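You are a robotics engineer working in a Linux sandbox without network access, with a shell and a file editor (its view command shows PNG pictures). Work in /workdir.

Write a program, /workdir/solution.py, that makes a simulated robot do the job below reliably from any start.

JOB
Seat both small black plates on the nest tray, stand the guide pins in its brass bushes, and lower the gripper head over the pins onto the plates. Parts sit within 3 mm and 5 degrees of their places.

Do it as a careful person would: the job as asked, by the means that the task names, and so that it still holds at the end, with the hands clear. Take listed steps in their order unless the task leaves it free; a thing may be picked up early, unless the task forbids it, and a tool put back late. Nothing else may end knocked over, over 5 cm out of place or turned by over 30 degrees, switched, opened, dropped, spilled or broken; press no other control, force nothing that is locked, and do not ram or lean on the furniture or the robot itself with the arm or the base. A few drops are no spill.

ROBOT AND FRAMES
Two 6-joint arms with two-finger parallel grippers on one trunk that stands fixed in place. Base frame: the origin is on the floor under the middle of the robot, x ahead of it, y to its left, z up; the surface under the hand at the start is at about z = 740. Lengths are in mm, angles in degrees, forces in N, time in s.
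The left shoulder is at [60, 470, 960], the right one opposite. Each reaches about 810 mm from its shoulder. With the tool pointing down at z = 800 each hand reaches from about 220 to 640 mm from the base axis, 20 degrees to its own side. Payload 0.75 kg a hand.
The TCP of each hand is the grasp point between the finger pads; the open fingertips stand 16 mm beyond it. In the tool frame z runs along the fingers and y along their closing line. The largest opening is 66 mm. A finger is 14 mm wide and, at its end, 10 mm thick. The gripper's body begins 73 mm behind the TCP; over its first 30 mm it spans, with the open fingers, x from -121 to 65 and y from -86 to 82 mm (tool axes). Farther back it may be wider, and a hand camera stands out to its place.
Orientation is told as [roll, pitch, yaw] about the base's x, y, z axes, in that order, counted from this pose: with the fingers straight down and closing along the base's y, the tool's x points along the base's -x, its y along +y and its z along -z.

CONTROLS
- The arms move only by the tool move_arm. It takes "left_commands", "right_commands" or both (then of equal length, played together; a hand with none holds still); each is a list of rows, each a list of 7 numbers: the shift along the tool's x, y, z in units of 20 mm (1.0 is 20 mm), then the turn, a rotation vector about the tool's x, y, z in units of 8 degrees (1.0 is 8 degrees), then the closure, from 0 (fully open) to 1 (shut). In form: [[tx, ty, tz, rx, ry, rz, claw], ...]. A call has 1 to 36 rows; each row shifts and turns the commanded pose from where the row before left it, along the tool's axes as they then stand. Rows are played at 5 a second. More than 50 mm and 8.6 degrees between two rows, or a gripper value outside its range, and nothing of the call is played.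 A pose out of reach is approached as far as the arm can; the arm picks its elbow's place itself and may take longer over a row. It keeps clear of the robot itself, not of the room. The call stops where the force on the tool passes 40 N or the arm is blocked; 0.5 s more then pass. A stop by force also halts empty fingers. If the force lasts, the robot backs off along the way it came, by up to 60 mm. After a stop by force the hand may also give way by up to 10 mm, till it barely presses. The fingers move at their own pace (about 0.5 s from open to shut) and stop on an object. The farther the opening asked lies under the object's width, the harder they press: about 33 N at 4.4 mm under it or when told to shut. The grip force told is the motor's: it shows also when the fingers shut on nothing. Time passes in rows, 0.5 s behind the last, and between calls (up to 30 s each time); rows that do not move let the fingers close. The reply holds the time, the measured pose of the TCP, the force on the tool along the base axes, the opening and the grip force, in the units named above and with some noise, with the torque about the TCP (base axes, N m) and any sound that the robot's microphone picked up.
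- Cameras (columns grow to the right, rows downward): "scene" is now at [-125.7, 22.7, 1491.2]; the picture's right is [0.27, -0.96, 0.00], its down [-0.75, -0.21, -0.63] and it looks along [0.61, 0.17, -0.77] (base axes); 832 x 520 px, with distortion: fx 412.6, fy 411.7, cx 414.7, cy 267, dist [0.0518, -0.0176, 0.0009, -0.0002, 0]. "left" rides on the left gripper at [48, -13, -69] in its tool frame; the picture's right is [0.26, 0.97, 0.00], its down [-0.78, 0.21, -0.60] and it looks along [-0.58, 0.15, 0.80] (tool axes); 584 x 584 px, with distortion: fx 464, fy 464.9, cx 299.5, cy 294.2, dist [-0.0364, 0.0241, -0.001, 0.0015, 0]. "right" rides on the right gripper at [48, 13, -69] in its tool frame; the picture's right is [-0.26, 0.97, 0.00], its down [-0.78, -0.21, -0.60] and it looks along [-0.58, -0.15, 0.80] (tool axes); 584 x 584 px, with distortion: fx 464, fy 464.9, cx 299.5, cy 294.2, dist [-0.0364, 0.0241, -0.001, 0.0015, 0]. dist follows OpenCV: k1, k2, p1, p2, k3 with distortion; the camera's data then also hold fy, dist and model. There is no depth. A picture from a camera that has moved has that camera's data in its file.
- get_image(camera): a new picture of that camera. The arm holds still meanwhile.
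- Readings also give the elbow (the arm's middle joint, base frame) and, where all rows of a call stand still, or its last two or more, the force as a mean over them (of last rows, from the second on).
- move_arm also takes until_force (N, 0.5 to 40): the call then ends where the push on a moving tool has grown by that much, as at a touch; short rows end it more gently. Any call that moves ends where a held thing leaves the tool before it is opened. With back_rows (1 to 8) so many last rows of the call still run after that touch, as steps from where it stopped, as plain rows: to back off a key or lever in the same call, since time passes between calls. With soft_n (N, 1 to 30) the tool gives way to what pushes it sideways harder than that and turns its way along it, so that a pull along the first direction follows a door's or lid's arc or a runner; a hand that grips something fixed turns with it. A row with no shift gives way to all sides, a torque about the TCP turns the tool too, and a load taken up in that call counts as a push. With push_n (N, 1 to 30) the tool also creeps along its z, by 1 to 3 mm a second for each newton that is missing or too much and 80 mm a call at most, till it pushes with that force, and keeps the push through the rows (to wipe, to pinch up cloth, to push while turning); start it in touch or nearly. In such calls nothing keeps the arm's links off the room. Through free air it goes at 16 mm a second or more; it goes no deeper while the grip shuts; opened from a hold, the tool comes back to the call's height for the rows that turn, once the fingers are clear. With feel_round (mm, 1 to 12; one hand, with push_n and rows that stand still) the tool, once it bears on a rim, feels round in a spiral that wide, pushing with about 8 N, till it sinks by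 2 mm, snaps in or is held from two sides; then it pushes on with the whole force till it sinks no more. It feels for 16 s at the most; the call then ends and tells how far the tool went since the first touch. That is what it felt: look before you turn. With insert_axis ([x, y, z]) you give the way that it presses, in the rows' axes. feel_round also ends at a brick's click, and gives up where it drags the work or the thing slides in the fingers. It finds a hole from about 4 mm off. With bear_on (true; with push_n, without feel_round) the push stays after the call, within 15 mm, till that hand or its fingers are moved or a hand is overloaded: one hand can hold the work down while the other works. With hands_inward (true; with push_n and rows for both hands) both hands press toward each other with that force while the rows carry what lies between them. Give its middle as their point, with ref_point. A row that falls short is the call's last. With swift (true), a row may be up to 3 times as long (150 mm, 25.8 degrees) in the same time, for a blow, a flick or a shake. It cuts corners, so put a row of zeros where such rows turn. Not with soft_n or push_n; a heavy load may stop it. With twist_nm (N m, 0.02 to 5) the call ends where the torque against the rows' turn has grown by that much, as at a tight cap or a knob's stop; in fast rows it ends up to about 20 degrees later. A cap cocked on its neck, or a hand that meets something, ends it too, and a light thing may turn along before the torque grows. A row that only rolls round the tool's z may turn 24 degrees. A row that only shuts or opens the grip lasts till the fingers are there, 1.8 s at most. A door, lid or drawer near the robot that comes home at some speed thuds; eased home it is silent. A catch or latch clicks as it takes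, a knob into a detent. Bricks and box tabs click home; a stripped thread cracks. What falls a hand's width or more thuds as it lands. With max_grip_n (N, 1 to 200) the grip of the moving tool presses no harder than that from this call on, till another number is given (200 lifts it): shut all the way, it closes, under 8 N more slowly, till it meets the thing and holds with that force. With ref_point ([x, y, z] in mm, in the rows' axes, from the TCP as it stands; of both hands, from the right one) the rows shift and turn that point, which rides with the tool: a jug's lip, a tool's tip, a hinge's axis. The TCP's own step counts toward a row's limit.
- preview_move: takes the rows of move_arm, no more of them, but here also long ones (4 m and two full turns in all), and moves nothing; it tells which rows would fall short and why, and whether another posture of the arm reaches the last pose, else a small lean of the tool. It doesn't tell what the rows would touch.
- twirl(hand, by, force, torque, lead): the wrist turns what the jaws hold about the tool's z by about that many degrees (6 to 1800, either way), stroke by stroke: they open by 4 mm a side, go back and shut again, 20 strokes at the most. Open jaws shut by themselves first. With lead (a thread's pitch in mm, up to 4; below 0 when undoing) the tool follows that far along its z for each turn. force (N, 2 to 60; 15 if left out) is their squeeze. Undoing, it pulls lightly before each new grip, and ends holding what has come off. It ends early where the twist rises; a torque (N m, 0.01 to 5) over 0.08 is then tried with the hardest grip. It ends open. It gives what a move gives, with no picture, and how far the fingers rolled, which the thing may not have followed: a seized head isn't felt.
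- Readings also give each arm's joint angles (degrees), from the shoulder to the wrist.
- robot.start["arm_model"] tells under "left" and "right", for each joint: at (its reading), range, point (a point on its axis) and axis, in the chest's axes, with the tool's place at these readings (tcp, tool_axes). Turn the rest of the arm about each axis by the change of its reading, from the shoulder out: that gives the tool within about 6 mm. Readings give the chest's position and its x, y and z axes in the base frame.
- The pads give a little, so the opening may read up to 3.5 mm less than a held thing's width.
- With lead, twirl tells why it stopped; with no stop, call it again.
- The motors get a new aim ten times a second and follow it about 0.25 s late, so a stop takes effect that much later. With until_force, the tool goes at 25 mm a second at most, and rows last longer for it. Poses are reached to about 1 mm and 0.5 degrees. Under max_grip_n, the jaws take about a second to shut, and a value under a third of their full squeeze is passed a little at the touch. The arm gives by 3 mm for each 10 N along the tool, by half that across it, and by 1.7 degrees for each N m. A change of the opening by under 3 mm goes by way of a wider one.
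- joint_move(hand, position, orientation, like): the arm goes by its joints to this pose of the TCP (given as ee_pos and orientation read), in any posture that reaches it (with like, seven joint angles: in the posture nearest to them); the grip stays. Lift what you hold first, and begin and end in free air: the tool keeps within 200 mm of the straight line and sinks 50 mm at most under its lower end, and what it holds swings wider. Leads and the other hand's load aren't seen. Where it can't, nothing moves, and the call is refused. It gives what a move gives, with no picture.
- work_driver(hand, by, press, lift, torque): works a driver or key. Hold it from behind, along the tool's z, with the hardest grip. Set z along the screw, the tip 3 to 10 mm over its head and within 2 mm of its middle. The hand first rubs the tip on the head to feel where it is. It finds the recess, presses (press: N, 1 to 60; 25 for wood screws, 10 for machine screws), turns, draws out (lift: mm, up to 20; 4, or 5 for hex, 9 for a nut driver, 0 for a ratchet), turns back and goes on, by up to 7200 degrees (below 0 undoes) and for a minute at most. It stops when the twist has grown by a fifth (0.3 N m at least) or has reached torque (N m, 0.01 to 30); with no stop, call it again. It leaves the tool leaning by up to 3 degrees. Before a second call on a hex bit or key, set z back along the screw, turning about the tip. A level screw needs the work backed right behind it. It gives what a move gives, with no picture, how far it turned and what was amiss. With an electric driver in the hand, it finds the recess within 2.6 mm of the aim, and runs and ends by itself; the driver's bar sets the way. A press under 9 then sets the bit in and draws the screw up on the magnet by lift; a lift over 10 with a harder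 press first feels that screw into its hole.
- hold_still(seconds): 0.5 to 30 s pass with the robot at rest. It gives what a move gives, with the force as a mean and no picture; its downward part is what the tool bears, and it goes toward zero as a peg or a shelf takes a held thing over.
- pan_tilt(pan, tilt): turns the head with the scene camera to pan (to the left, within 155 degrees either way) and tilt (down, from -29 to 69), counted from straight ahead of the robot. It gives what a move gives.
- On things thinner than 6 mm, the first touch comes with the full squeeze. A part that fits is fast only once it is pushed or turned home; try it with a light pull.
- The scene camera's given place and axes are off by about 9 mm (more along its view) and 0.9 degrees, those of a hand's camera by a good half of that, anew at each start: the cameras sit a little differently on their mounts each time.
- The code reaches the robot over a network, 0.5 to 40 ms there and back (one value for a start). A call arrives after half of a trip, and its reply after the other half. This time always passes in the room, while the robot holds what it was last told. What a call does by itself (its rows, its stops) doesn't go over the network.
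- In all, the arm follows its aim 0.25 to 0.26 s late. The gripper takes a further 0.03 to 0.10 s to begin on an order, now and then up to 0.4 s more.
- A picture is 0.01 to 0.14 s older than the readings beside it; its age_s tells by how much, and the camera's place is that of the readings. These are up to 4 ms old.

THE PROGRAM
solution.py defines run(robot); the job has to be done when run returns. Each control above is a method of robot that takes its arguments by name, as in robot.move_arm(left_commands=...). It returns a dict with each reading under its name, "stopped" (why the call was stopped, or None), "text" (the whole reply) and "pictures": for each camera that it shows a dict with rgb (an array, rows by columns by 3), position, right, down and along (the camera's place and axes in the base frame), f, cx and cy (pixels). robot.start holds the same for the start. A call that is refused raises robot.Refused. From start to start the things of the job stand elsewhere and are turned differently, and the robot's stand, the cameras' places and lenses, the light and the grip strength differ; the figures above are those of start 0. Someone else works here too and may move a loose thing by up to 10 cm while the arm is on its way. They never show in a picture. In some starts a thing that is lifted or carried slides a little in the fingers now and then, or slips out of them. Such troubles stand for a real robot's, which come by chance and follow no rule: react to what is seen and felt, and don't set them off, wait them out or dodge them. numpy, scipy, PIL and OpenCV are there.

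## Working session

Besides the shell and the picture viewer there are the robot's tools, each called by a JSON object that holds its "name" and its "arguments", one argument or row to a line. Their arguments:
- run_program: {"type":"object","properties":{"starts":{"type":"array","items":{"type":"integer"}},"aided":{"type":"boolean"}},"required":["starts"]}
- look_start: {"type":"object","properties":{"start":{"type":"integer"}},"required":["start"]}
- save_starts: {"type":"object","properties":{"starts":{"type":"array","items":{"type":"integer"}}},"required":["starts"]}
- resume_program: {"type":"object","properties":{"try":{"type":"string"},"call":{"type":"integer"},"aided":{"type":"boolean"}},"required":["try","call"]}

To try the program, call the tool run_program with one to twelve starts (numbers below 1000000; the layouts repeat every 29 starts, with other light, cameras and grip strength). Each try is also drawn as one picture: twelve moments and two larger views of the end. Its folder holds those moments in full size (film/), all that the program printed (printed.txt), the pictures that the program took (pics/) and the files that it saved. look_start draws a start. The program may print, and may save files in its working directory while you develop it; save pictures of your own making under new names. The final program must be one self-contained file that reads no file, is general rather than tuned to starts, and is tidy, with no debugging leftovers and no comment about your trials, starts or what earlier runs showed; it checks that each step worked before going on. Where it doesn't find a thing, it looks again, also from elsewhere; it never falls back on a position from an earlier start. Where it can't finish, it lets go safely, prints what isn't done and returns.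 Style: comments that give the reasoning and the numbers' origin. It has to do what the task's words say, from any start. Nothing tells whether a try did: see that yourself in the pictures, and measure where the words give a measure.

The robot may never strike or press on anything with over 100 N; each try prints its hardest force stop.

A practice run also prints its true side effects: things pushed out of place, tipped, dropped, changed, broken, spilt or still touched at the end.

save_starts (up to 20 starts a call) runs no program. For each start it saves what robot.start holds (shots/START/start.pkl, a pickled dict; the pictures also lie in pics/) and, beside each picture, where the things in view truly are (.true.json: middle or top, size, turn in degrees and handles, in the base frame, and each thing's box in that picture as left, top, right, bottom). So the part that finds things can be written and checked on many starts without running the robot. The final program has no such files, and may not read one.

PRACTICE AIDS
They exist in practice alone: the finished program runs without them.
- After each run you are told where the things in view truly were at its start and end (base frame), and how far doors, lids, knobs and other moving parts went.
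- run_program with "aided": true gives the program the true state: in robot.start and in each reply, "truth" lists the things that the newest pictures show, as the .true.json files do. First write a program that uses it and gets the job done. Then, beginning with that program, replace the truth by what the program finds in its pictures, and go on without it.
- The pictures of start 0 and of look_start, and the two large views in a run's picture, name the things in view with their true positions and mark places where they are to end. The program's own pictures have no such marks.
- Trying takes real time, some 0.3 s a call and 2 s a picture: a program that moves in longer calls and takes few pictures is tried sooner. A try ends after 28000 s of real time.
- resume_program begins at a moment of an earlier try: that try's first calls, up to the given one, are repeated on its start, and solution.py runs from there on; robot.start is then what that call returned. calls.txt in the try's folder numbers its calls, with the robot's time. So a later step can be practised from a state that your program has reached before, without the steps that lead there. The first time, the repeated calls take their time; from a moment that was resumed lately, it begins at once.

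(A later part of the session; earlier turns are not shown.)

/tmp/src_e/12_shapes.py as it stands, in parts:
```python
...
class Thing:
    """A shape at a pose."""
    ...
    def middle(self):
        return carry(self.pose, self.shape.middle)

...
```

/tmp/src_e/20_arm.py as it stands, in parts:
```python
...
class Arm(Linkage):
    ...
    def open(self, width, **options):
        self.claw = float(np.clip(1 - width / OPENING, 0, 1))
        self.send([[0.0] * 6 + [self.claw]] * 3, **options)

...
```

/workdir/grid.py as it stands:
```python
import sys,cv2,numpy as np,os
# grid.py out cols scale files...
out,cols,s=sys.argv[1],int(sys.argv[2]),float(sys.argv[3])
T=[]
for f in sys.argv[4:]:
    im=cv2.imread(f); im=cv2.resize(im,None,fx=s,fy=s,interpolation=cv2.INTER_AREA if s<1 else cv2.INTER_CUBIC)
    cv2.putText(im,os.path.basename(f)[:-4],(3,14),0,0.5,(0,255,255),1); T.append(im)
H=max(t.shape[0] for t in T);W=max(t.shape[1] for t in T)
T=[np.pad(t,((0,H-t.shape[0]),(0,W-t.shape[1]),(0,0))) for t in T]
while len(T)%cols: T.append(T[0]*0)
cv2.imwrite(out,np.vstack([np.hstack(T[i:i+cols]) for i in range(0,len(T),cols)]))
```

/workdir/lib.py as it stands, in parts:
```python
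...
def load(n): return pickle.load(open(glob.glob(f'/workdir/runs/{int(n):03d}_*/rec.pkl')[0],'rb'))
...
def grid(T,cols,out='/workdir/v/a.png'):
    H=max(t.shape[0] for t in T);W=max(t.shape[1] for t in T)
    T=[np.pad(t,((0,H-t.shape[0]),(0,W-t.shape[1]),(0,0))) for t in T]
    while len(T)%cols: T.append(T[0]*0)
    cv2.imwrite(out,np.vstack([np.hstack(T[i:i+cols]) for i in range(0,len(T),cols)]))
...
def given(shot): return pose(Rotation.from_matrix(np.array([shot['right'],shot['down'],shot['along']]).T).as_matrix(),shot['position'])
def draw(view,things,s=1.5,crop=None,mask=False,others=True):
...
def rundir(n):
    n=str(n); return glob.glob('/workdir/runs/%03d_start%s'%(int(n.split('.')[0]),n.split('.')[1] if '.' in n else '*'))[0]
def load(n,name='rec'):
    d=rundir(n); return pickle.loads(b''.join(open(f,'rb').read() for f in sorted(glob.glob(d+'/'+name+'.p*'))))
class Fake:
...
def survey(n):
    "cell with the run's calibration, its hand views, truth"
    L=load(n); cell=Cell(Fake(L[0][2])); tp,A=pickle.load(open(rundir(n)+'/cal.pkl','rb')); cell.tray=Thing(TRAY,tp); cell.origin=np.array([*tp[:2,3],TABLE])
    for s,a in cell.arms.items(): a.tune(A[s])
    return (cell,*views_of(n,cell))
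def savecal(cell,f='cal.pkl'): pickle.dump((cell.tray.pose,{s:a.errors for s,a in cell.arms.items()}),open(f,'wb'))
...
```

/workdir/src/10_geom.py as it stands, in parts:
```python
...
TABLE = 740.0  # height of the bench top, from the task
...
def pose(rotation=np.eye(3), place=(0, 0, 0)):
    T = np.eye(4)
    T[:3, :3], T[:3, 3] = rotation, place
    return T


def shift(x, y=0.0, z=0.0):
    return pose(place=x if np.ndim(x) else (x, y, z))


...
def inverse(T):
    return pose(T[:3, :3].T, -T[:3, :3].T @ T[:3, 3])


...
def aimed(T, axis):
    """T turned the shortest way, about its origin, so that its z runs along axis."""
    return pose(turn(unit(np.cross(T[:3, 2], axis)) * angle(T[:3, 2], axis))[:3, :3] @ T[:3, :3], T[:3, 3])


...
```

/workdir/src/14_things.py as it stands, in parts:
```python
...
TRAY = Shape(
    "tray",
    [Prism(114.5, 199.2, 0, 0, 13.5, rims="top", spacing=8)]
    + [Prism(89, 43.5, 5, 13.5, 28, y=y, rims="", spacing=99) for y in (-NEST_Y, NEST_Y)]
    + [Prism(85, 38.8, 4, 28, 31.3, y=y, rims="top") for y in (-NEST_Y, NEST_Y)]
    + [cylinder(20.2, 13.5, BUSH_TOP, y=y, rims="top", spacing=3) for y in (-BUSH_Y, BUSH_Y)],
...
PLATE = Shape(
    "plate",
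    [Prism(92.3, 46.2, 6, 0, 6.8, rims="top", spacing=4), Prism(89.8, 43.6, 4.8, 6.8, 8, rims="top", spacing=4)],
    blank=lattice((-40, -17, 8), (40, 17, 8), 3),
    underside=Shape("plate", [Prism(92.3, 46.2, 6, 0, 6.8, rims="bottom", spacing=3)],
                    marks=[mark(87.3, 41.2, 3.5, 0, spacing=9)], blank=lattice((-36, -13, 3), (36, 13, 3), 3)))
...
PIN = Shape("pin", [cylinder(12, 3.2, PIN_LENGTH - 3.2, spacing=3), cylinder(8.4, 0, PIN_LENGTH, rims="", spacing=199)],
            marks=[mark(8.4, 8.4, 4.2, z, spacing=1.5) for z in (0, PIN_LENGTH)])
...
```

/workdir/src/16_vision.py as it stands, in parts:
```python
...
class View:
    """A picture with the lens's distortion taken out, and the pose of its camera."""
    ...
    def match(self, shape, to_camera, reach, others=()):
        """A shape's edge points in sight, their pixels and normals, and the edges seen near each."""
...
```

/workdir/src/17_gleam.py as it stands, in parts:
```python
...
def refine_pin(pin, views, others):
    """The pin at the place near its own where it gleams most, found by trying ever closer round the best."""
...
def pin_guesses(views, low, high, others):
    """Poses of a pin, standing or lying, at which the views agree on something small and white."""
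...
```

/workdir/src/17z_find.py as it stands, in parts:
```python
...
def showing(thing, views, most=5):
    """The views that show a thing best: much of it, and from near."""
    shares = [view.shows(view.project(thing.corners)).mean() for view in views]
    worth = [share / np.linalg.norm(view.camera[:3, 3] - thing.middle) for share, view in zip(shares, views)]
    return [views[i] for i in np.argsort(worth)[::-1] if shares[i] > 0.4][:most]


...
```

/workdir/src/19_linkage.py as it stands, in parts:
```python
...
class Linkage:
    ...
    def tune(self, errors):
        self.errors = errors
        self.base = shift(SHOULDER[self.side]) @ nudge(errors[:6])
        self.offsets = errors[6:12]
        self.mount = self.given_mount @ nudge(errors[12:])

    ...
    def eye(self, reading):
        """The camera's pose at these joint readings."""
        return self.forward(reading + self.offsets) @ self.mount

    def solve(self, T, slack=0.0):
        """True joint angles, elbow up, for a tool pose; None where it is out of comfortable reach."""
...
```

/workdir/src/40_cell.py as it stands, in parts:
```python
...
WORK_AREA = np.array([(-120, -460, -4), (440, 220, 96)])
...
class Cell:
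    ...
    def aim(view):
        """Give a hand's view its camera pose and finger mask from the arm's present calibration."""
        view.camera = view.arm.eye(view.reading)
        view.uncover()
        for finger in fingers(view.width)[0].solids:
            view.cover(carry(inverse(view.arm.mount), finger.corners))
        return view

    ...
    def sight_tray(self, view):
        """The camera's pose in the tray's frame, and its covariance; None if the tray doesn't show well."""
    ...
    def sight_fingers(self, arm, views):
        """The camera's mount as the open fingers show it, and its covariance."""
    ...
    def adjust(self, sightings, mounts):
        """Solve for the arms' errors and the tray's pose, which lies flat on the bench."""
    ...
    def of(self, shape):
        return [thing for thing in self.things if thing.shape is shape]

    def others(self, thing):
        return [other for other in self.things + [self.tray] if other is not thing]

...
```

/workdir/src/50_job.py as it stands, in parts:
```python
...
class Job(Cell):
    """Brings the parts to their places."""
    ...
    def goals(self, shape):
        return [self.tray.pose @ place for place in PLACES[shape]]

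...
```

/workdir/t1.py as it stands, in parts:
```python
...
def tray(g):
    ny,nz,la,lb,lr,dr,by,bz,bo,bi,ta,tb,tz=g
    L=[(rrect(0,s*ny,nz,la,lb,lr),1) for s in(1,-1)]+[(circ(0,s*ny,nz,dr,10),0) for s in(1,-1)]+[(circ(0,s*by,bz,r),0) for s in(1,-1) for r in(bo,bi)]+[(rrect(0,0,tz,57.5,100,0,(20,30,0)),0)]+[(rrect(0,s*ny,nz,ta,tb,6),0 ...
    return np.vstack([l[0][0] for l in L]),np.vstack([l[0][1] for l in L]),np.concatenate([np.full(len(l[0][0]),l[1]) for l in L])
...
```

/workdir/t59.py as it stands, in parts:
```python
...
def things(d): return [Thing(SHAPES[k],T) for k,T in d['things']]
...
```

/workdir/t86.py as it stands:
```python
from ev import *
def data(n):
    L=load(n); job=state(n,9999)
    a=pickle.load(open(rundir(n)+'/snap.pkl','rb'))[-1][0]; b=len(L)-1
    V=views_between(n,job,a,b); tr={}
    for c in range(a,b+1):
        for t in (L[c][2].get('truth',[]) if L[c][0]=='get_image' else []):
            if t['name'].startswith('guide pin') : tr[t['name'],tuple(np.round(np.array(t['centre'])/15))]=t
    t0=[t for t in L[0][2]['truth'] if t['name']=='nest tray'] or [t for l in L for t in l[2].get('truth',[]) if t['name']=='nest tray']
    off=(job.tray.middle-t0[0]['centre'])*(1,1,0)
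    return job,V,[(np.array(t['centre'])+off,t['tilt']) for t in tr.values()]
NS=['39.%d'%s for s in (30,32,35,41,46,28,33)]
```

View /workdir/v/a.png

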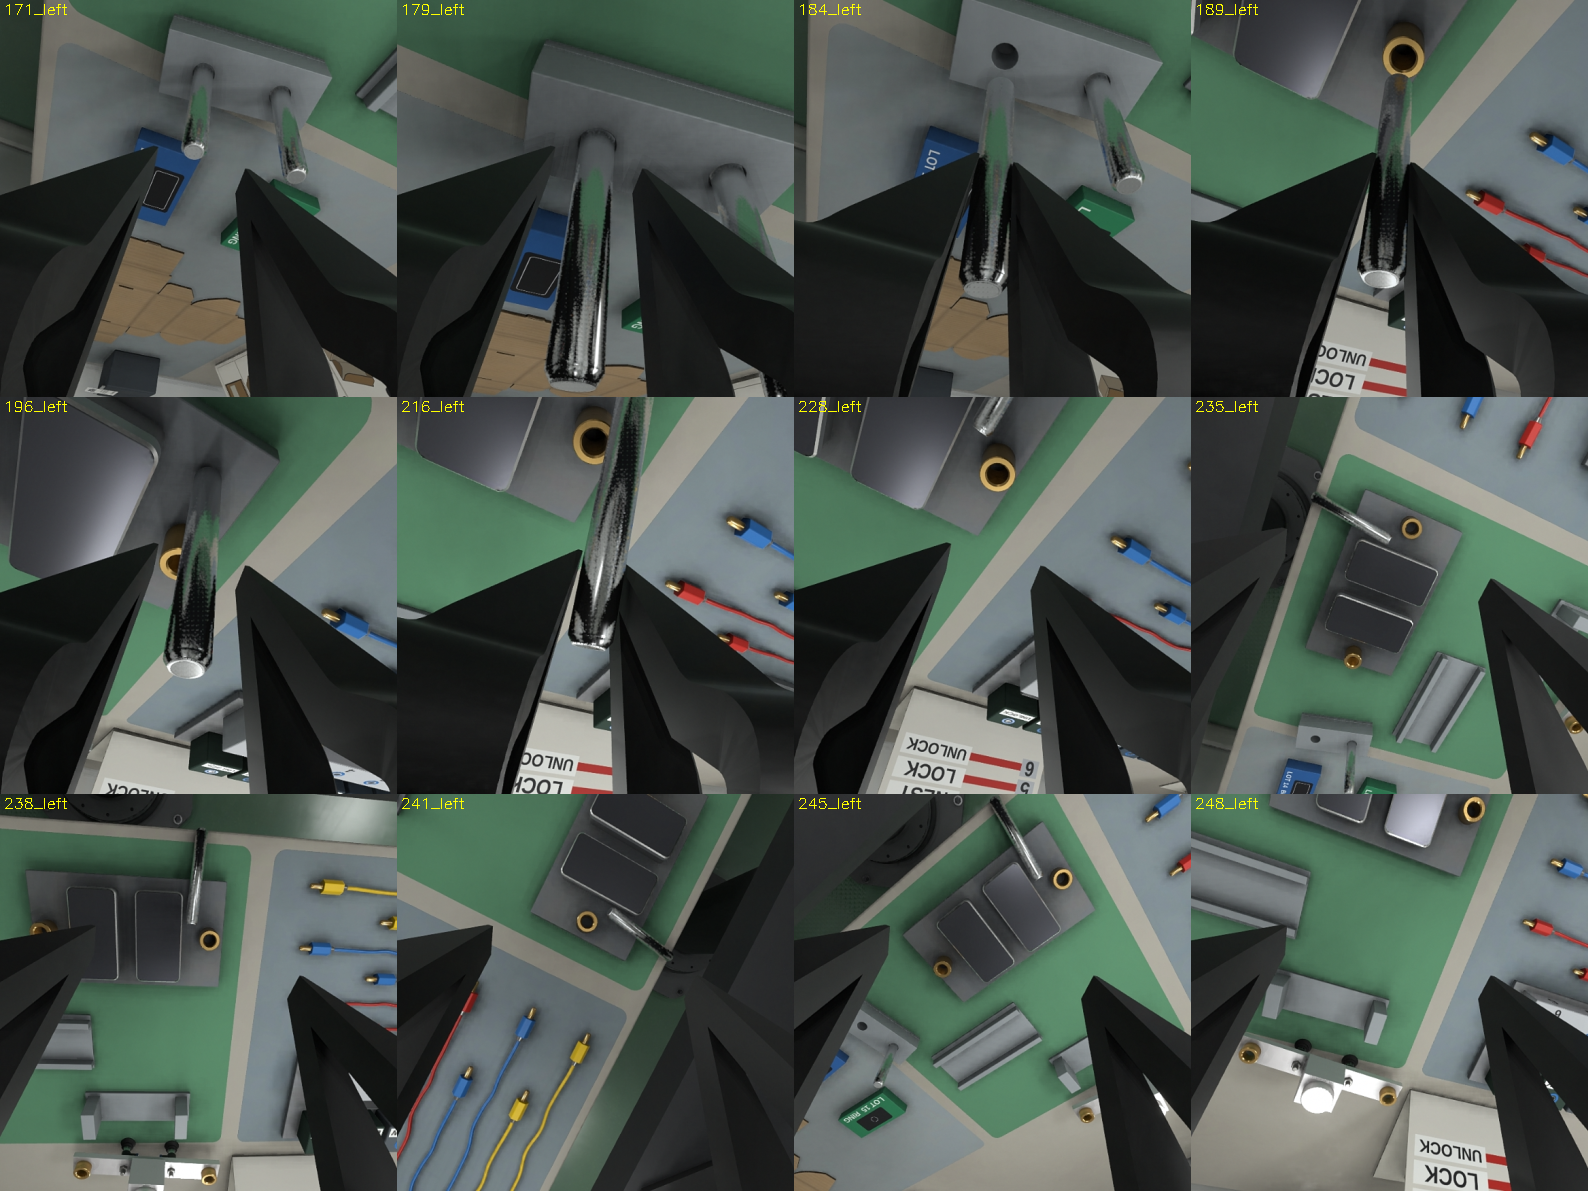

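```bash
cd /workdir && P=runs/050_start1019/pics; python grid.py v/a.png 4 0.68 $P/{288,291,294,297,300,303,329,354,381,407,431,460}_left.png; for f in 288 291 294 329 354 381 407 431 460; do python - <<EOF
import json
d=json.load(open('$P/${f}_left.json')); print($f,[round(x) for x in d['position']],[round(x,2) for x in d['along']],[round(x,2) for x in d['right']])
EOF
done; sed -n 255,400p runs/050_start1019/calls.txt | awk '{printf "%s:%s:%s ", $1,$2,substr($4,1,1)}'
```

```text
288 [244, 91, 1121] [0.39, 0.2, -0.9] [-0.37, 0.93, 0.05]
291 [464, 134, 1102] [-0.0, 0.37, -0.93] [-0.97, 0.21, 0.09]
294 [529, 162, 1091] [0.06, -0.14, -0.99] [0.75, -0.64, 0.13]
329 [481, 172, 845] [0.1, -0.97, -0.24] [0.95, 0.16, -0.26]
354 [513, 99, 909] [-0.25, -0.1, -0.96] [-0.95, -0.16, 0.26]
381 [472, 49, 911] [0.01, 0.26, -0.97] [-0.97, -0.22, -0.07]
407 [483, 172, 847] [0.11, -0.97, -0.23] [0.95, 0.17, -0.26]
431 [512, 99, 906] [-0.25, -0.08, -0.97] [-0.95, -0.17, 0.26]
460 [474, 50, 912] [0.0, 0.26, -0.97] [-0.97, -0.22, -0.06]
255:653.9:h 256:653.9:g 257:657.2:m 258:658.2:h 259:658.2:g 260:661.3:m 261:662.3:h 262:662.3:g 263:665.7:m 264:666.7:h 265:666.7:g 266:675.0:m 267:680.7:m 268:681.7:h 269:681.8:g 270:690.6:m 271:691.6:h 272:691.6:g 273:694.5:m 274:695.5:h 275:695.5:g 276:704.5:m 277:705.8:m 278:706.8:h 279:706.8:g 280:710.3:m 281:711.3:h 282:711.3:g 283:742.8:m 284:748.3:m 285:753.6:m 286:756.1:m 287:757.1:h 288:757.1:g 289:758.5:m 290:759.4:m 291:761.6:m 292:762.9:m 293:764.6:m 294:766.8:m 295:767.8:h 296:769.1:m 297:770.4:m 298:773.3:m 299:776.2:m 300:777.2:h 301:777.2:g 302:781.7:m 303:782.7:h 304:782.7:g 305:788.6:m 306:789.6:h 307:789.6:g 308:803.7:m 309:806.8:m 310:808.5:m 311:809.5:h 312:809.5:g 313:811.1:m 314:812.0:m 315:812.9:m 316:815.0:m 317:816.0:m 318:817.3:m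 319:818.6:m 320:820.7:m 321:821.7:h 322:823.0:m 323:824.4:m 324:826.8:m 325:832.8:m 326:833.8:h 327:833.8:g 328:837.9:m 329:838.9:h 330:838.9:g 331:845.0:m 332:846.0:h 333:846.0:g 334:858.5:m 335:861.1:m 336:862.8:m 337:863.8:h 338:863.8:g 339:865.2:m 340:866.2:m 341:868.6:m 342:869.5:m 343:870.9:m 344:872.6:m 345:874.5:m 346:875.5:h 347:876.8:m 348:878.1:m 349:880.9:m 350:887.0:m 351:888.0:h 352:888.0:g 353:892.8:m 354:893.8:h 355:893.8:g 356:899.5:m 357:900.5:h 358:900.5:g 359:914.9:m 360:922.5:m 361:924.2:m 362:925.3:h 363:925.3:g 364:926.7:m 365:929.0:m 366:930.4:m 367:932.1:m 368:934.2:m 369:935.2:h 370:936.5:m 371:937.8:m 372:940.4:m 373:943.3:m 374:944.3:h 375:944.3:g 376:948.6:m 377:949.6:h 378:949.6:g 379:955.2:m 380:956.2:h 381:956.2:g 382:970.9:m 383:973.6:m 384:975.3:m 385:976.3:h 386:976.3:g 387:977.8:m 388:978.7:m 389:979.6:m 390:980.6:m 391:981.5:m 392:983.6:m 393:984.7:m 394:986.0:m 395:987.3:m 396:989.4:m 397:990.4:h 398:991.8:m 399:993.1:m 400:995.6:m 
```

View /workdir/v/a.png

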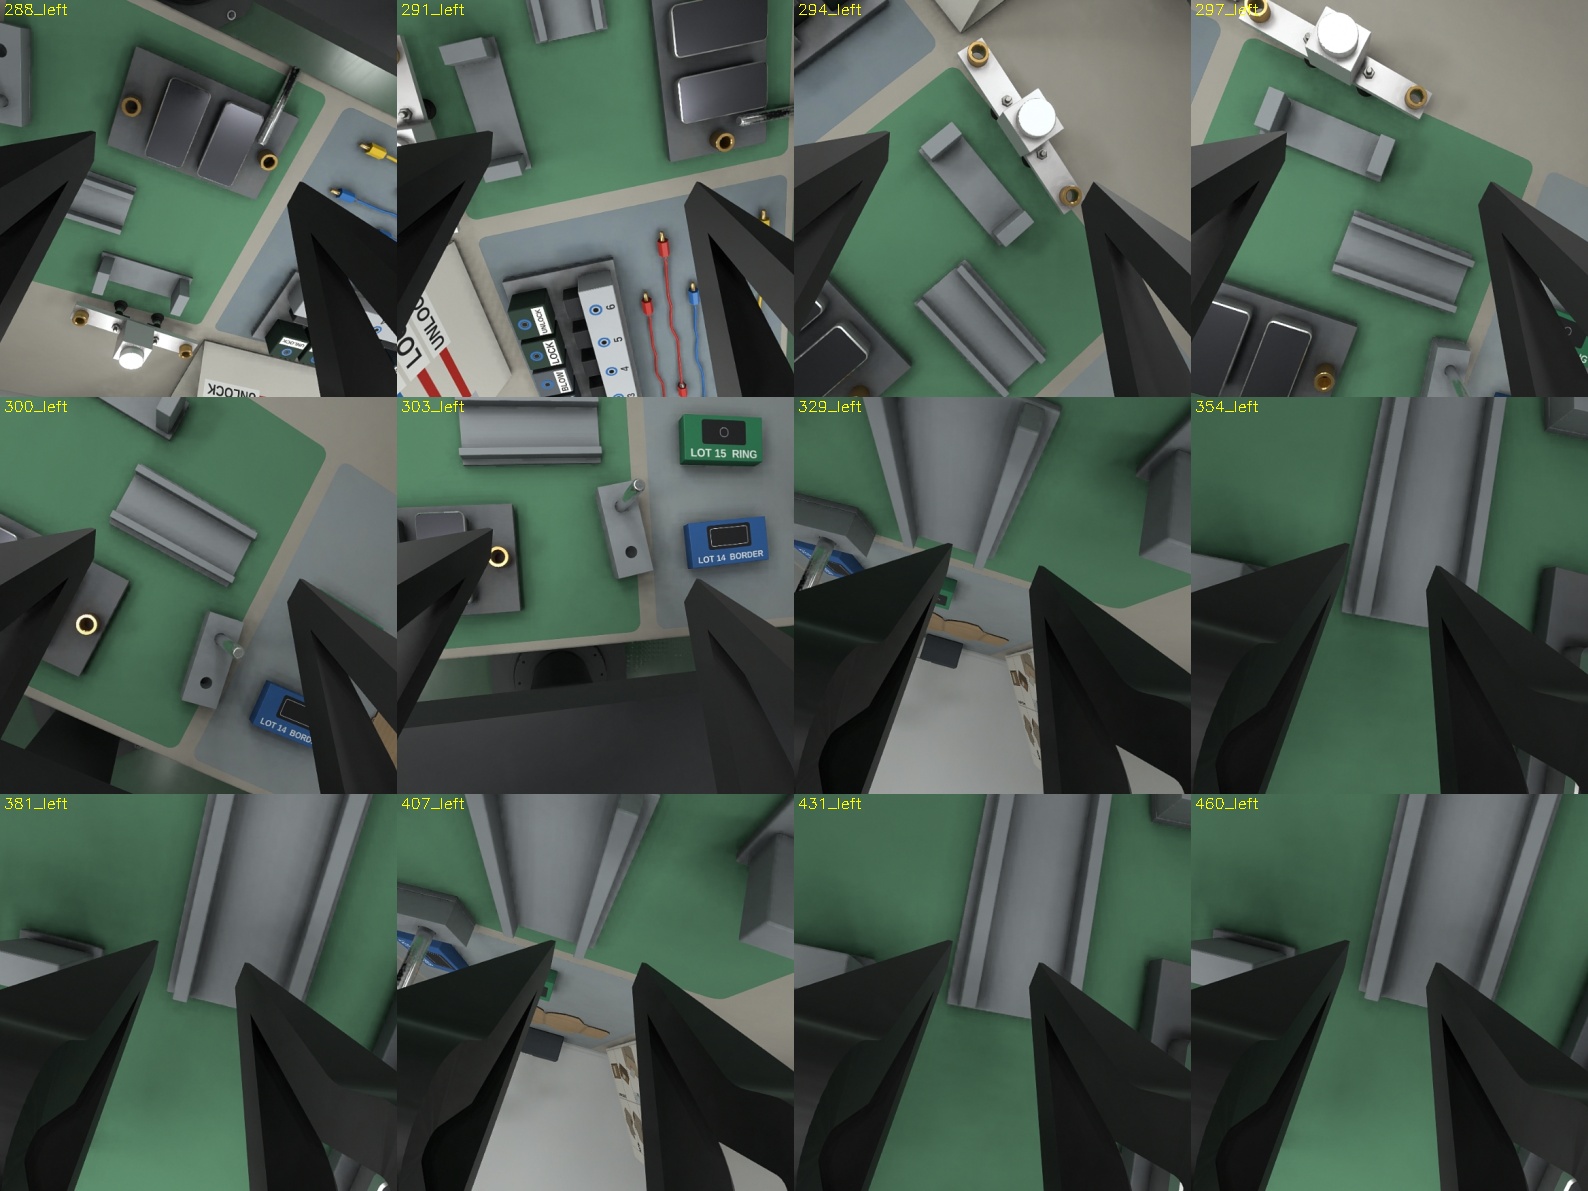

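```bash
cd /workdir && cat lib.py; cat runs/050_start1019/pics/288_left.json | tr -d '\n ' | cut -c1-900; echo; cat exp_pins.py exp_slide.py
```

```text
import glob,pickle,sys
for _f in sorted(glob.glob('/workdir/src/[0-9]*.py')): exec(compile(open(_f).read(),_f,'exec'))
np.set_printoptions(suppress=True,precision=2,linewidth=190)
def load(n): return pickle.load(open(glob.glob(f'/workdir/runs/{int(n):03d}_*/rec.pkl')[0],'rb'))
def rq(r,h): return np.delete(np.array(r[h+'_joint angles'],float),2)
def grid(T,cols,out='/workdir/v/a.png'):
    H=max(t.shape[0] for t in T);W=max(t.shape[1] for t in T)
    T=[np.pad(t,((0,H-t.shape[0]),(0,W-t.shape[1]),(0,0))) for t in T]
    while len(T)%cols: T.append(T[0]*0)
    cv2.imwrite(out,np.vstack([np.hstack(T[i:i+cols]) for i in range(0,len(T),cols)]))
def pics(n):
    "list of (camera, shot, last reply, truth)"
    out=[];L=load(n);last=L[0][2]
    for name,k,r in L[1:]:
        if name=='get_image': out.append((k['camera'],r['pictures'][k['camera']],last,r.get('truth')))
        elif 'left_ee_pos' in r: last=r
    return out
def given(shot): return pose(Rotation.from_matrix(np.array([shot['right'],shot['down'],shot['along']]).T).as_matrix(),shot['position'])
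def draw(view,things,s=1.5,crop=None,mask=False,others=True):
    im=view.rgb[...,::-1].copy()
    if mask: im[view.clear==0,2]=120
    im=cv2.resize(im,None,fx=s,fy=s,interpolation=cv2.INTER_CUBIC); A=[]
    for t in things:
        P,uv,n,off,cl=view.match(t.shape,inverse(view.camera)@t.pose,2.0,[o for o in things if o is not t] if others else ()); A+=list(uv); off=np.where(cl>0,abs(off),9).min(1)
        for p,o in zip(uv,off): cv2.circle(im,tuple(np.round(((p+.5)*s-.5)*16).astype(int)),int(12+s*3),(0,0,255) if abs(o)<1 else (255,255,0),-1,cv2.LINE_AA,4)
    if crop and len(A):
        a=np.maximum(np.min(A,0)-crop,0)*s;b=(np.max(A,0)+crop)*s; im=im[int(a[1]):int(b[1]),int(a[0]):int(b[0])]
    return im
import os
def rundir(n):
    n=str(n); return glob.glob('/workdir/runs/%03d_start%s'%(int(n.split('.')[0]),n.split('.')[1] if '.' in n else '*'))[0]
def load(n,name='rec'):
    d=rundir(n); return pickle.loads(b''.join(open(f,'rb').read() for f in sorted(glob.glob(d+'/'+name+'.p*'))))
class Fake:
    def __init__(s,start): s.start=start
def views_of(n,cell):
    V=[]; tr={}
    for t in load(n)[0][2].get('truth',[]): tr[(t['name'],tuple(t['centre']))]=t
    for cam,shot,r,truth in pics(n):
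        for t in truth or []: tr[(t['name'],tuple(t['centre']))]=t
        if cam=='scene': cell.scene=View(shot,given(shot)); continue
        v=View(shot,np.eye(4)); v.arm=cell.arms[cam]; v.reading=rq(r,cam); v.width=r[cam+'_gripper_width']; V.append(cell.aim(v))
    return V,list(tr.values())
def survey(n):
    "cell with the run's calibration, its hand views, truth"
    L=load(n); cell=Cell(Fake(L[0][2])); tp,A=pickle.load(open(rundir(n)+'/cal.pkl','rb')); cell.tray=Thing(TRAY,tp); cell.origin=np.array([*tp[:2,3],TABLE])
    for s,a in cell.arms.items(): a.tune(A[s])
    return (cell,*views_of(n,cell))
def savecal(cell,f='cal.pkl'): pickle.dump((cell.tray.pose,{s:a.errors for s,a in cell.arms.items()}),open(f,'wb'))
SETS=['12.0']+['13.%d'%s for s in(1,9,10,12,13,20,23,24,26)]
SHAPES={s.name:s for s in (TRAY,PLATE,PIN,HEAD,BLOCK,CASE,REST,STAND)}
def state(n,call):
    "job as it was at the last snapshot up to a call"
    L=load(n); job=Job(Fake(L[0][2])); tp,A=pickle.load(open(rundir(n)+'/cal.pkl','rb'))
    for s,a in job.arms.items(): a.tune(A[s])
    c,tp,TH=[s for s in pickle.load(open(rundir(n)+'/snap.pkl','rb')) if s[0]<=call][-1]
    job.tray=Thing(TRAY,tp); job.origin=np.array([*tp[:2,3],TABLE]); job.things=[Thing(SHAPES[k],T) for k,T in TH]; return job
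def note(*a):
    if os.environ.get('V'): print(*a)
def keep(*a): pass
def snap(*a): pass
def truth(*a): pass
def views_between(n,job,a,b):
    L=load(n); V=[]
    for c in range(a,b+1):
        name,k,r=L[c]
        if name=='get_image' and k['camera']!='scene':
            cam=k['camera']; v=View(r['pictures'][cam],np.eye(4)); v.arm=job.arms[cam]; v.reading=rq(L[c-1][2],cam); v.width=L[c-1][2][cam+'_gripper_width']; V.append(job.aim(v))
    return V
{"position":[243.7,90.9,1121.2],"right":[-0.369,0.9283,0.0454],"down":[0.8454,0.315,0.4315],"along":[0.3862,0.1976,-0.901],"f":464.0,"cx":299.5,"cy":294.2,"fy":464.9,"dist":[-0.0364,0.0241,-0.001,0.0015,0],"model":"radial","age_s":0.107}



_undone=Job.undone
Job.undone=lambda s:[x for x in _undone(s) if x is PIN]


# ---- DEV: drag plates by the top; pins held too high
def drag_test(self,thing,force,d):
    best=None
    for arm in self.arms.values():
        for spin,lean in itertools.product((0,90,180,270),(0,15,30)):
            g=Grip(PLATE,turn(0,0,spin)@tips_down_to(0,10,lean),0,0,True,UP); st=stance(arm,g,thing.pose,self.relief())
            if st and stance(arm,g,shift(d)@thing.pose,self.relief()) and (best is None or st.cost+lean/20<best[0]): best=st.cost+lean/20,st,lean
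    if not best: return
    st=best[1]; arm=st.arm; self.busy=arm; arm.open(0); tool=st.pose@st.grip.pose
    self.travel(arm,shift(30*UP)@tool); arm.line(shift(5*UP)@tool); arm.settle(shift(5*UP)@tool,tolerance=1.5,tries=3)
    t0=(self.picture(arm),truth('plate',thing.middle))[1]
    if force<0:
        arm.line(shift(0,0,-2+force)@tool,step=4); note('pressed',arm.tool[2,3]-tool[2,3],arm.force); a=arm.tool
        arm.line(shift(d+(0,0,-2+force))@tool,step=5)
    else:
        arm.sink(shift(-2*UP)@tool); a=arm.tool; note('touch',arm.tool[2,3]-tool[2,3],arm.force)
        arm.line(shift(d)@arm.tool,step=5,push_n=force); arm.wound=np.zeros(6)
    note('dragged',force,'lean',best[2],arm.tool[:3,3]-a[:3,3],arm.force); arm.lift(arm.tool[2,3]+50); arm.open(OPENING)
    v=self.picture(arm); t1=truth('plate',thing.middle); note('DRAG',force,d,t0,t1)
    thing.pose=shift(np.array(t1[0])-t0[0])@shift(thing.middle)@turn(0,0,t1[1]-t0[1])@shift(-thing.middle)@thing.pose
def work(self):
    thing=min(self.of(PLATE),key=lambda t:t.middle[2])
    for i,f in enumerate((3,6,-3,-6)):
        try: drag_test(self,thing,f,thing.pose[:3,i//2]*25*(-1)**i)
        except Mishap as e: note('MISHAP',e)
    _open=Arm.open
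    for k,s in enumerate((42,30,44,20,44,38)):
        try:
            pins=self.of(PIN); thing=([p for p in pins if astray(p,self.others(p))] or [p for p in pins if self.placed(p)] or pins)[0]
            goal=self.vacant(PIN)[0]; self.plan=Plan(PIN,goal,self.arms.values(),self.others(thing),self.origin); pick=self.plan.pick(thing.pose)[1]
            if astray(thing,self.others(thing)): s=0
            def opn(arm,w,**k):
                if w==0 and s: T=shift(s*UP)@arm.tool; arm.line(T,step=10); arm.settle(T)
                _open(arm,w,**k)
            Arm.open=opn; note('SLIDE',s,pick.arm.side,angle((pick.pose@pick.grip.pose)[:3,2],-UP))
            try: self.pick(thing,pick)
            finally: Arm.open=_open
            if self.busy.load: self.busy.load.pose=shift(s*self.busy.tool[2,:3])@self.busy.load.pose; self.busy.lift(self.busy.tool[2,3]+40)
            while self.busy.load: self.deliver(self.busy)
        except Mishap as e:
            note('MISHAP',e); self.recover(True)
Job.work=work
```

```bash
cd /workdir && cat > replay.py <<'EOF'
from lib import *
import json
START=pickle.load(open(glob.glob('/workdir/shots/*/start.pkl')[0],'rb'))
def rview(n,job,k,width=66.0):
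    f=glob.glob(rundir(n)+'/pics/%03d_*.png'%k)[0]; side=f[:-4].split('_')[-1]
    shot=json.load(open(f[:-3]+'json')); shot['rgb']=cv2.imread(f)[...,::-1].copy()
    if side=='scene': return shot
    v=View(shot,np.eye(4)); a=v.arm=job.arms[side]; v.width=width; v.k=k
    v.reading=a.given.solve(given(shot)@inverse(a.given_mount),slack=40); return job.aim(v)
def numbers_of(n): return sorted(int(os.path.basename(f)[:3]) for f in glob.glob(rundir(n)+'/pics/*.png') if '000_' not in f)
def calibrated(n,tray,last):
    job=Job(Fake(START)); job.origin=np.array([*tray,TABLE]); job.tray=Thing(TRAY,shift(job.origin)); f=rundir(n)+'/cal.pkl'
    K=[k for k in numbers_of(n)[1:] if k<=last]
    if os.path.exists(f):
        tp,A=pickle.load(open(f,'rb')); job.tray=Thing(TRAY,tp); job.origin=np.array([*tp[:2,3],TABLE])
        for s,a in job.arms.items(): a.tune(A[s])
    else:
        S,M=[],{}
        for side,arm in job.arms.items():
            own=[v for v in (rview(n,job,k) for k in K) if v.arm is arm][:6]
            for v in own:
                s=job.sight_tray(job.aim(v))
                if s: S.append((arm,v.reading,*s)); job.adjust(S,M)
            M[arm]=job.sight_fingers(arm,own); job.adjust(S,M)
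        print(len(S),'sightings'); savecal(job,f)
    return job,[rview(n,job,k) for k in K]
EOF
cat > t103.py <<'EOF'
from replay import *
n='50.1019'
job,V=calibrated(n,(315,140),92); print(job.tray.middle)
job.survey(V,0.75)
for t in job.things: print(t.shape.name,t.middle,round(t.score,2))
job.things=[t for t in job.things if t.shape is not PLATE]+[Thing(PLATE,g) for g in job.goals(PLATE)]
job.things.remove(min(job.of(PIN),key=lambda p:p.middle[0]))
pickle.dump([(t.shape.name,t.pose) for t in job.things],open('/tmp/th1019.pkl','wb'))
off=job.tray.middle*(1,1,0)-(315,140,0)
for last in (241,283,322):
    W=[rview(n,job,k) for k in numbers_of(n) if 235<=k<=last]; O=job.others(None)
    print('views',len(W))
    for g in pin_guesses(W,*(job.origin+WORK_AREA),O):
        near=showing(g,W)
        if near:
            f=refine_pin(g,near,O); 
            if f.score>0.35: print('  ',(g.middle-off).round(),(f.middle-off).round(),f.pose[:3,2],round(f.score,2),f.support)
    g=Thing(PIN,aimed(shift(off+(255,208,759)),np.array([1,0,0.]))@shift(-PIN.middle)); near=showing(g,W); f=refine_pin(g,near,O); print(' true',(f.middle-off).round(),f.pose[:3,2],round(f.score,2),f.support,[v.k for v in near])
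    if last==283: grid([draw(v,[f],s=3,crop=25) for v in near],5)
EOF
time python t103.py
```

```text
12 sightings
[315.53 143.08 757.01]
head [628.04 164.43 785.64] 0.9
plate [569.02  10.67 744.23] 0.86
plate [452.67 196.95 744.34] 0.91
case [ 322.12 -202.25  748.09] 0.91
case [ 442.47 -201.61  748.11] 0.94
pin block [339.83 -76.57 752.6 ] 0.85
rest [456.49  19.25 748.06] 0.96
stand [555.35 148.79 761.18] 0.91
pin [364.85 -72.08 792.57] 0.72
pin [315.63 -81.26 792.46] 0.7
views 3
   [430. 105. 787.] [431. 107. 787.] [0. 0. 1.] 0.63 48
   [225.  65. 787.] [226.  64. 787.] [0. 0. 1.] 0.46 48
   [555. 190. 792.] [557. 187. 792.] [0. 0. 1.] 0.51 24
   [245. 205. 757.] [254. 207. 758.] [ 0.96 -0.08  0.27] 0.55 102
   [217.  73. 746.] [218.  71. 746.] [ 0.06  1.   -0.  ] 0.57 96
   [217. 138. 746.] [217. 140. 746.] [ 0.06  1.   -0.  ] 0.57 102
   [215. 213. 746.] [217. 216. 746.] [ 0.04  1.   -0.  ] 0.58 102
   [217. 103. 746.] [218. 103. 746.] [-0.06  1.   -0.  ] 0.57 102
   [217.  48. 746.] [217.  49. 746.] [ 0.06  1.   -0.  ] 0.61 84
   [217. 175. 746.] [217. 177. 746.] [-0.08  1.   -0.  ] 0.52 102
 true [256. 206. 758.] [ 0.96 -0.07  0.27] 0.56 102 [238, 235, 241]
views 14
   [652. 335. 787.] [656. 331. 787.] [0. 0. 1.] 0.41 24
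   [697. 333. 787.] [700. 337. 787.] [0. 0. 1.] 0.38 24
   [ 425. -200.  762.] [ 424. -199.  762.] [-0.04  1.   -0.  ] 0.37 148
   [ 305. -202.  762.] [ 305. -205.  762.] [-0.05  1.   -0.  ] 0.35 106
   [217. 135. 746.] [217. 133. 746.] [ 0.06  1.   -0.  ] 0.52 170
   [217. 103. 746.] [218. 103. 746.] [-0.06  1.   -0.  ] 0.4 168
   [217. 175. 746.] [217. 177. 746.] [ 0.06  1.   -0.  ] 0.47 166
   [217.  25. 746.] [220.  21. 746.] [-0.12  0.99 -0.  ] 0.45 126
   [217.  73. 746.] [219.  71. 746.] [ 0.08  1.   -0.  ] 0.44 166
   [482. -12. 762.] [481. -13. 762.] [ 0.05  1.   -0.  ] 0.43 170
 true [256. 208. 758.] [ 0.96 -0.08  0.27] 0.48 166 [238, 235, 241, 269, 245]
views 25
   [697. 333. 787.] [700. 337. 787.] [0. 0. 1.] 0.38 24
   [672. 318. 787.] [657. 321. 787.] [0. 0. 1.] 0.52 24
   [ 425. -200.  762.] [ 423. -199.  762.] [-0.02  1.   -0.  ] 0.45 160
   [217. 140. 746.] [216. 144. 746.] [ 0.04  1.   -0.  ] 0.57 170
   [482. -17. 762.] [482. -11. 762.] [-0.1  1.  -0. ] 0.45 170
   [217. 100. 746.] [217. 104. 746.] [-0.06  1.   -0.  ] 0.43 168
   [482.  45. 762.] [483.  41. 762.] [-0.02  1.   -0.  ] 0.6 170
   [220. -17. 746.] [220. -24. 746.] [ 0.06  1.   -0.  ] 0.5 170
   [220. -50. 746.] [221. -42. 746.] [ 0.05  1.   -0.  ] 0.63 158
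 true [256. 207. 758.] [ 0.96 -0.05  0.27] 0.47 170 [238, 235, 241, 288, 269]
real	1m38.830s
user	1m43.166s
sys	0m2.594s
```

View /workdir/v/a.png

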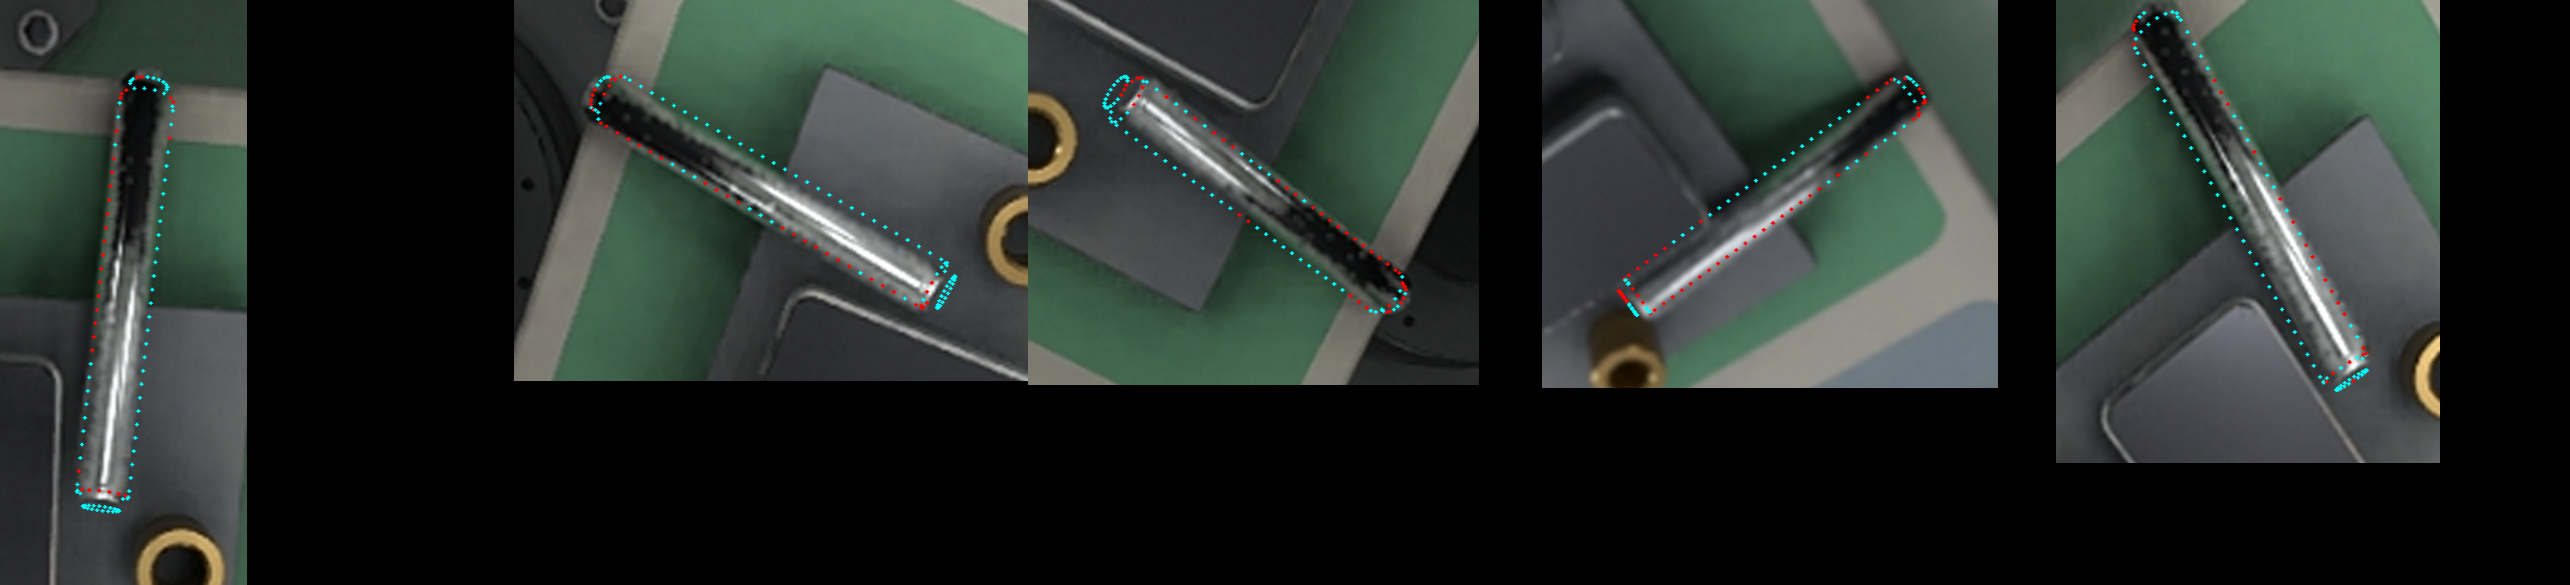

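```bash
cd /workdir && python - <<'EOF'
import glob,re
for d in sorted(glob.glob('runs/0[34]*_start*')):
    try: L=open(d+'/log.txt').read().splitlines()
    except: continue
    out=[]
    for i,l in enumerate(L):
        m=re.match(r'\[\d+\] gauge (\S+)',l)
        if m:
            f=[x for x in L[i+1:i+7] if 'FELT' in x or 'stood' in x]
            z=[('S' if 'stood' in x else re.findall(r'-?\d+\.\d*',x)[2]) for x in f[:2]]
            if abs(float(m[1]))>3 or any(a!='S' and abs(float(a))>3 for a in z): out.append('%s>%s'%(m[1],','.join(z)))
    n=sum(' gauge ' in l for l in L)
    if out: print(d[5:],n,out)
EOF
grep -l "pin_guesses\|refine_pin" t*.py | tr '\n' ' '; cat t88.py 2>/dev/null | head -30
```

```text
035_start24 2 ['21.90>']
035_start28 3 ['17.20>']
040_start32 2 ['3.51>-0.3']
040_start35 2 ['8.35>5.']
041_start28 2 ['24.94>5.1', '3.02>-2.3']
043_start13 4 ['59.97>-50.7,-54.2']
045_start48 2 ['31.18>-0.2']
045_start51 2 ['3.53>-2.9']
045_start52 4 ['44.48>18.7,19.', '-0.61>8.3']
046_start19 6 ['42.99>S,1.', '28.08>S,2.4', '42.35>S,-0.', '20.06>S,-0.2', '42.12>S,0.2', '36.94>S,0.2']
046_start23 6 ['42.49>S,0.3', '28.51>S,-0.1', '45.08>S,-0.2', '21.78>S,0.2', '43.63>S,0.8', '38.23>S,-0.1']
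047_start34 4 ['0.44>16.6']
t103.py t89.py t90.py from t86 import *
def top(ds): return Shape("pin",[cylinder(8,0,PIN_LENGTH-.5,rims="",spacing=999)],marks=[mark(d,d,d/2,PIN_LENGTH-dz,spacing=1.5) for d,dz in ds])
if __name__=='__main__':
  I=[]
  for n in NS:
    job,V,tr=data(n); job.things=[t for t in job.things if t.shape is not PIN]
    for c,tilt in tr[:2]:
        if tilt>45: continue
        T=shift(c-PIN.middle); O=job.others(None); vs=[v for v in V if v.shows(v.project(c+47*UP))]
        vs.sort(key=lambda v:np.linalg.norm(v.camera[:3,3]-c))
        out=[]
        for S in [top([(12,3.2)]),top([(9.5,0)]),top([(8.4,0),(12,3.2)]),PIN,top([(8.4,0)])]:
            t=refine(Thing(S,T),vs[:6],(8,4,2),(3,3,2,.1,.1,.1),O); out.append(t.score)
        print(n,len(vs),np.round(out,2),t.middle-c)
        for v in vs[:7]+[None]*(7-len(vs)):
            if v is None: I.append(np.zeros((240,240,3),'u1')); continue
            u,w=v.project(t.middle+47*UP).astype(int); s=4
            I.append(np.pad(draw(v,[],s),((30*s,30*s),(30*s,30*s),(0,0)))[w*s:(w+60)*s,u*s:(u+60)*s])
  grid(I,7)
```

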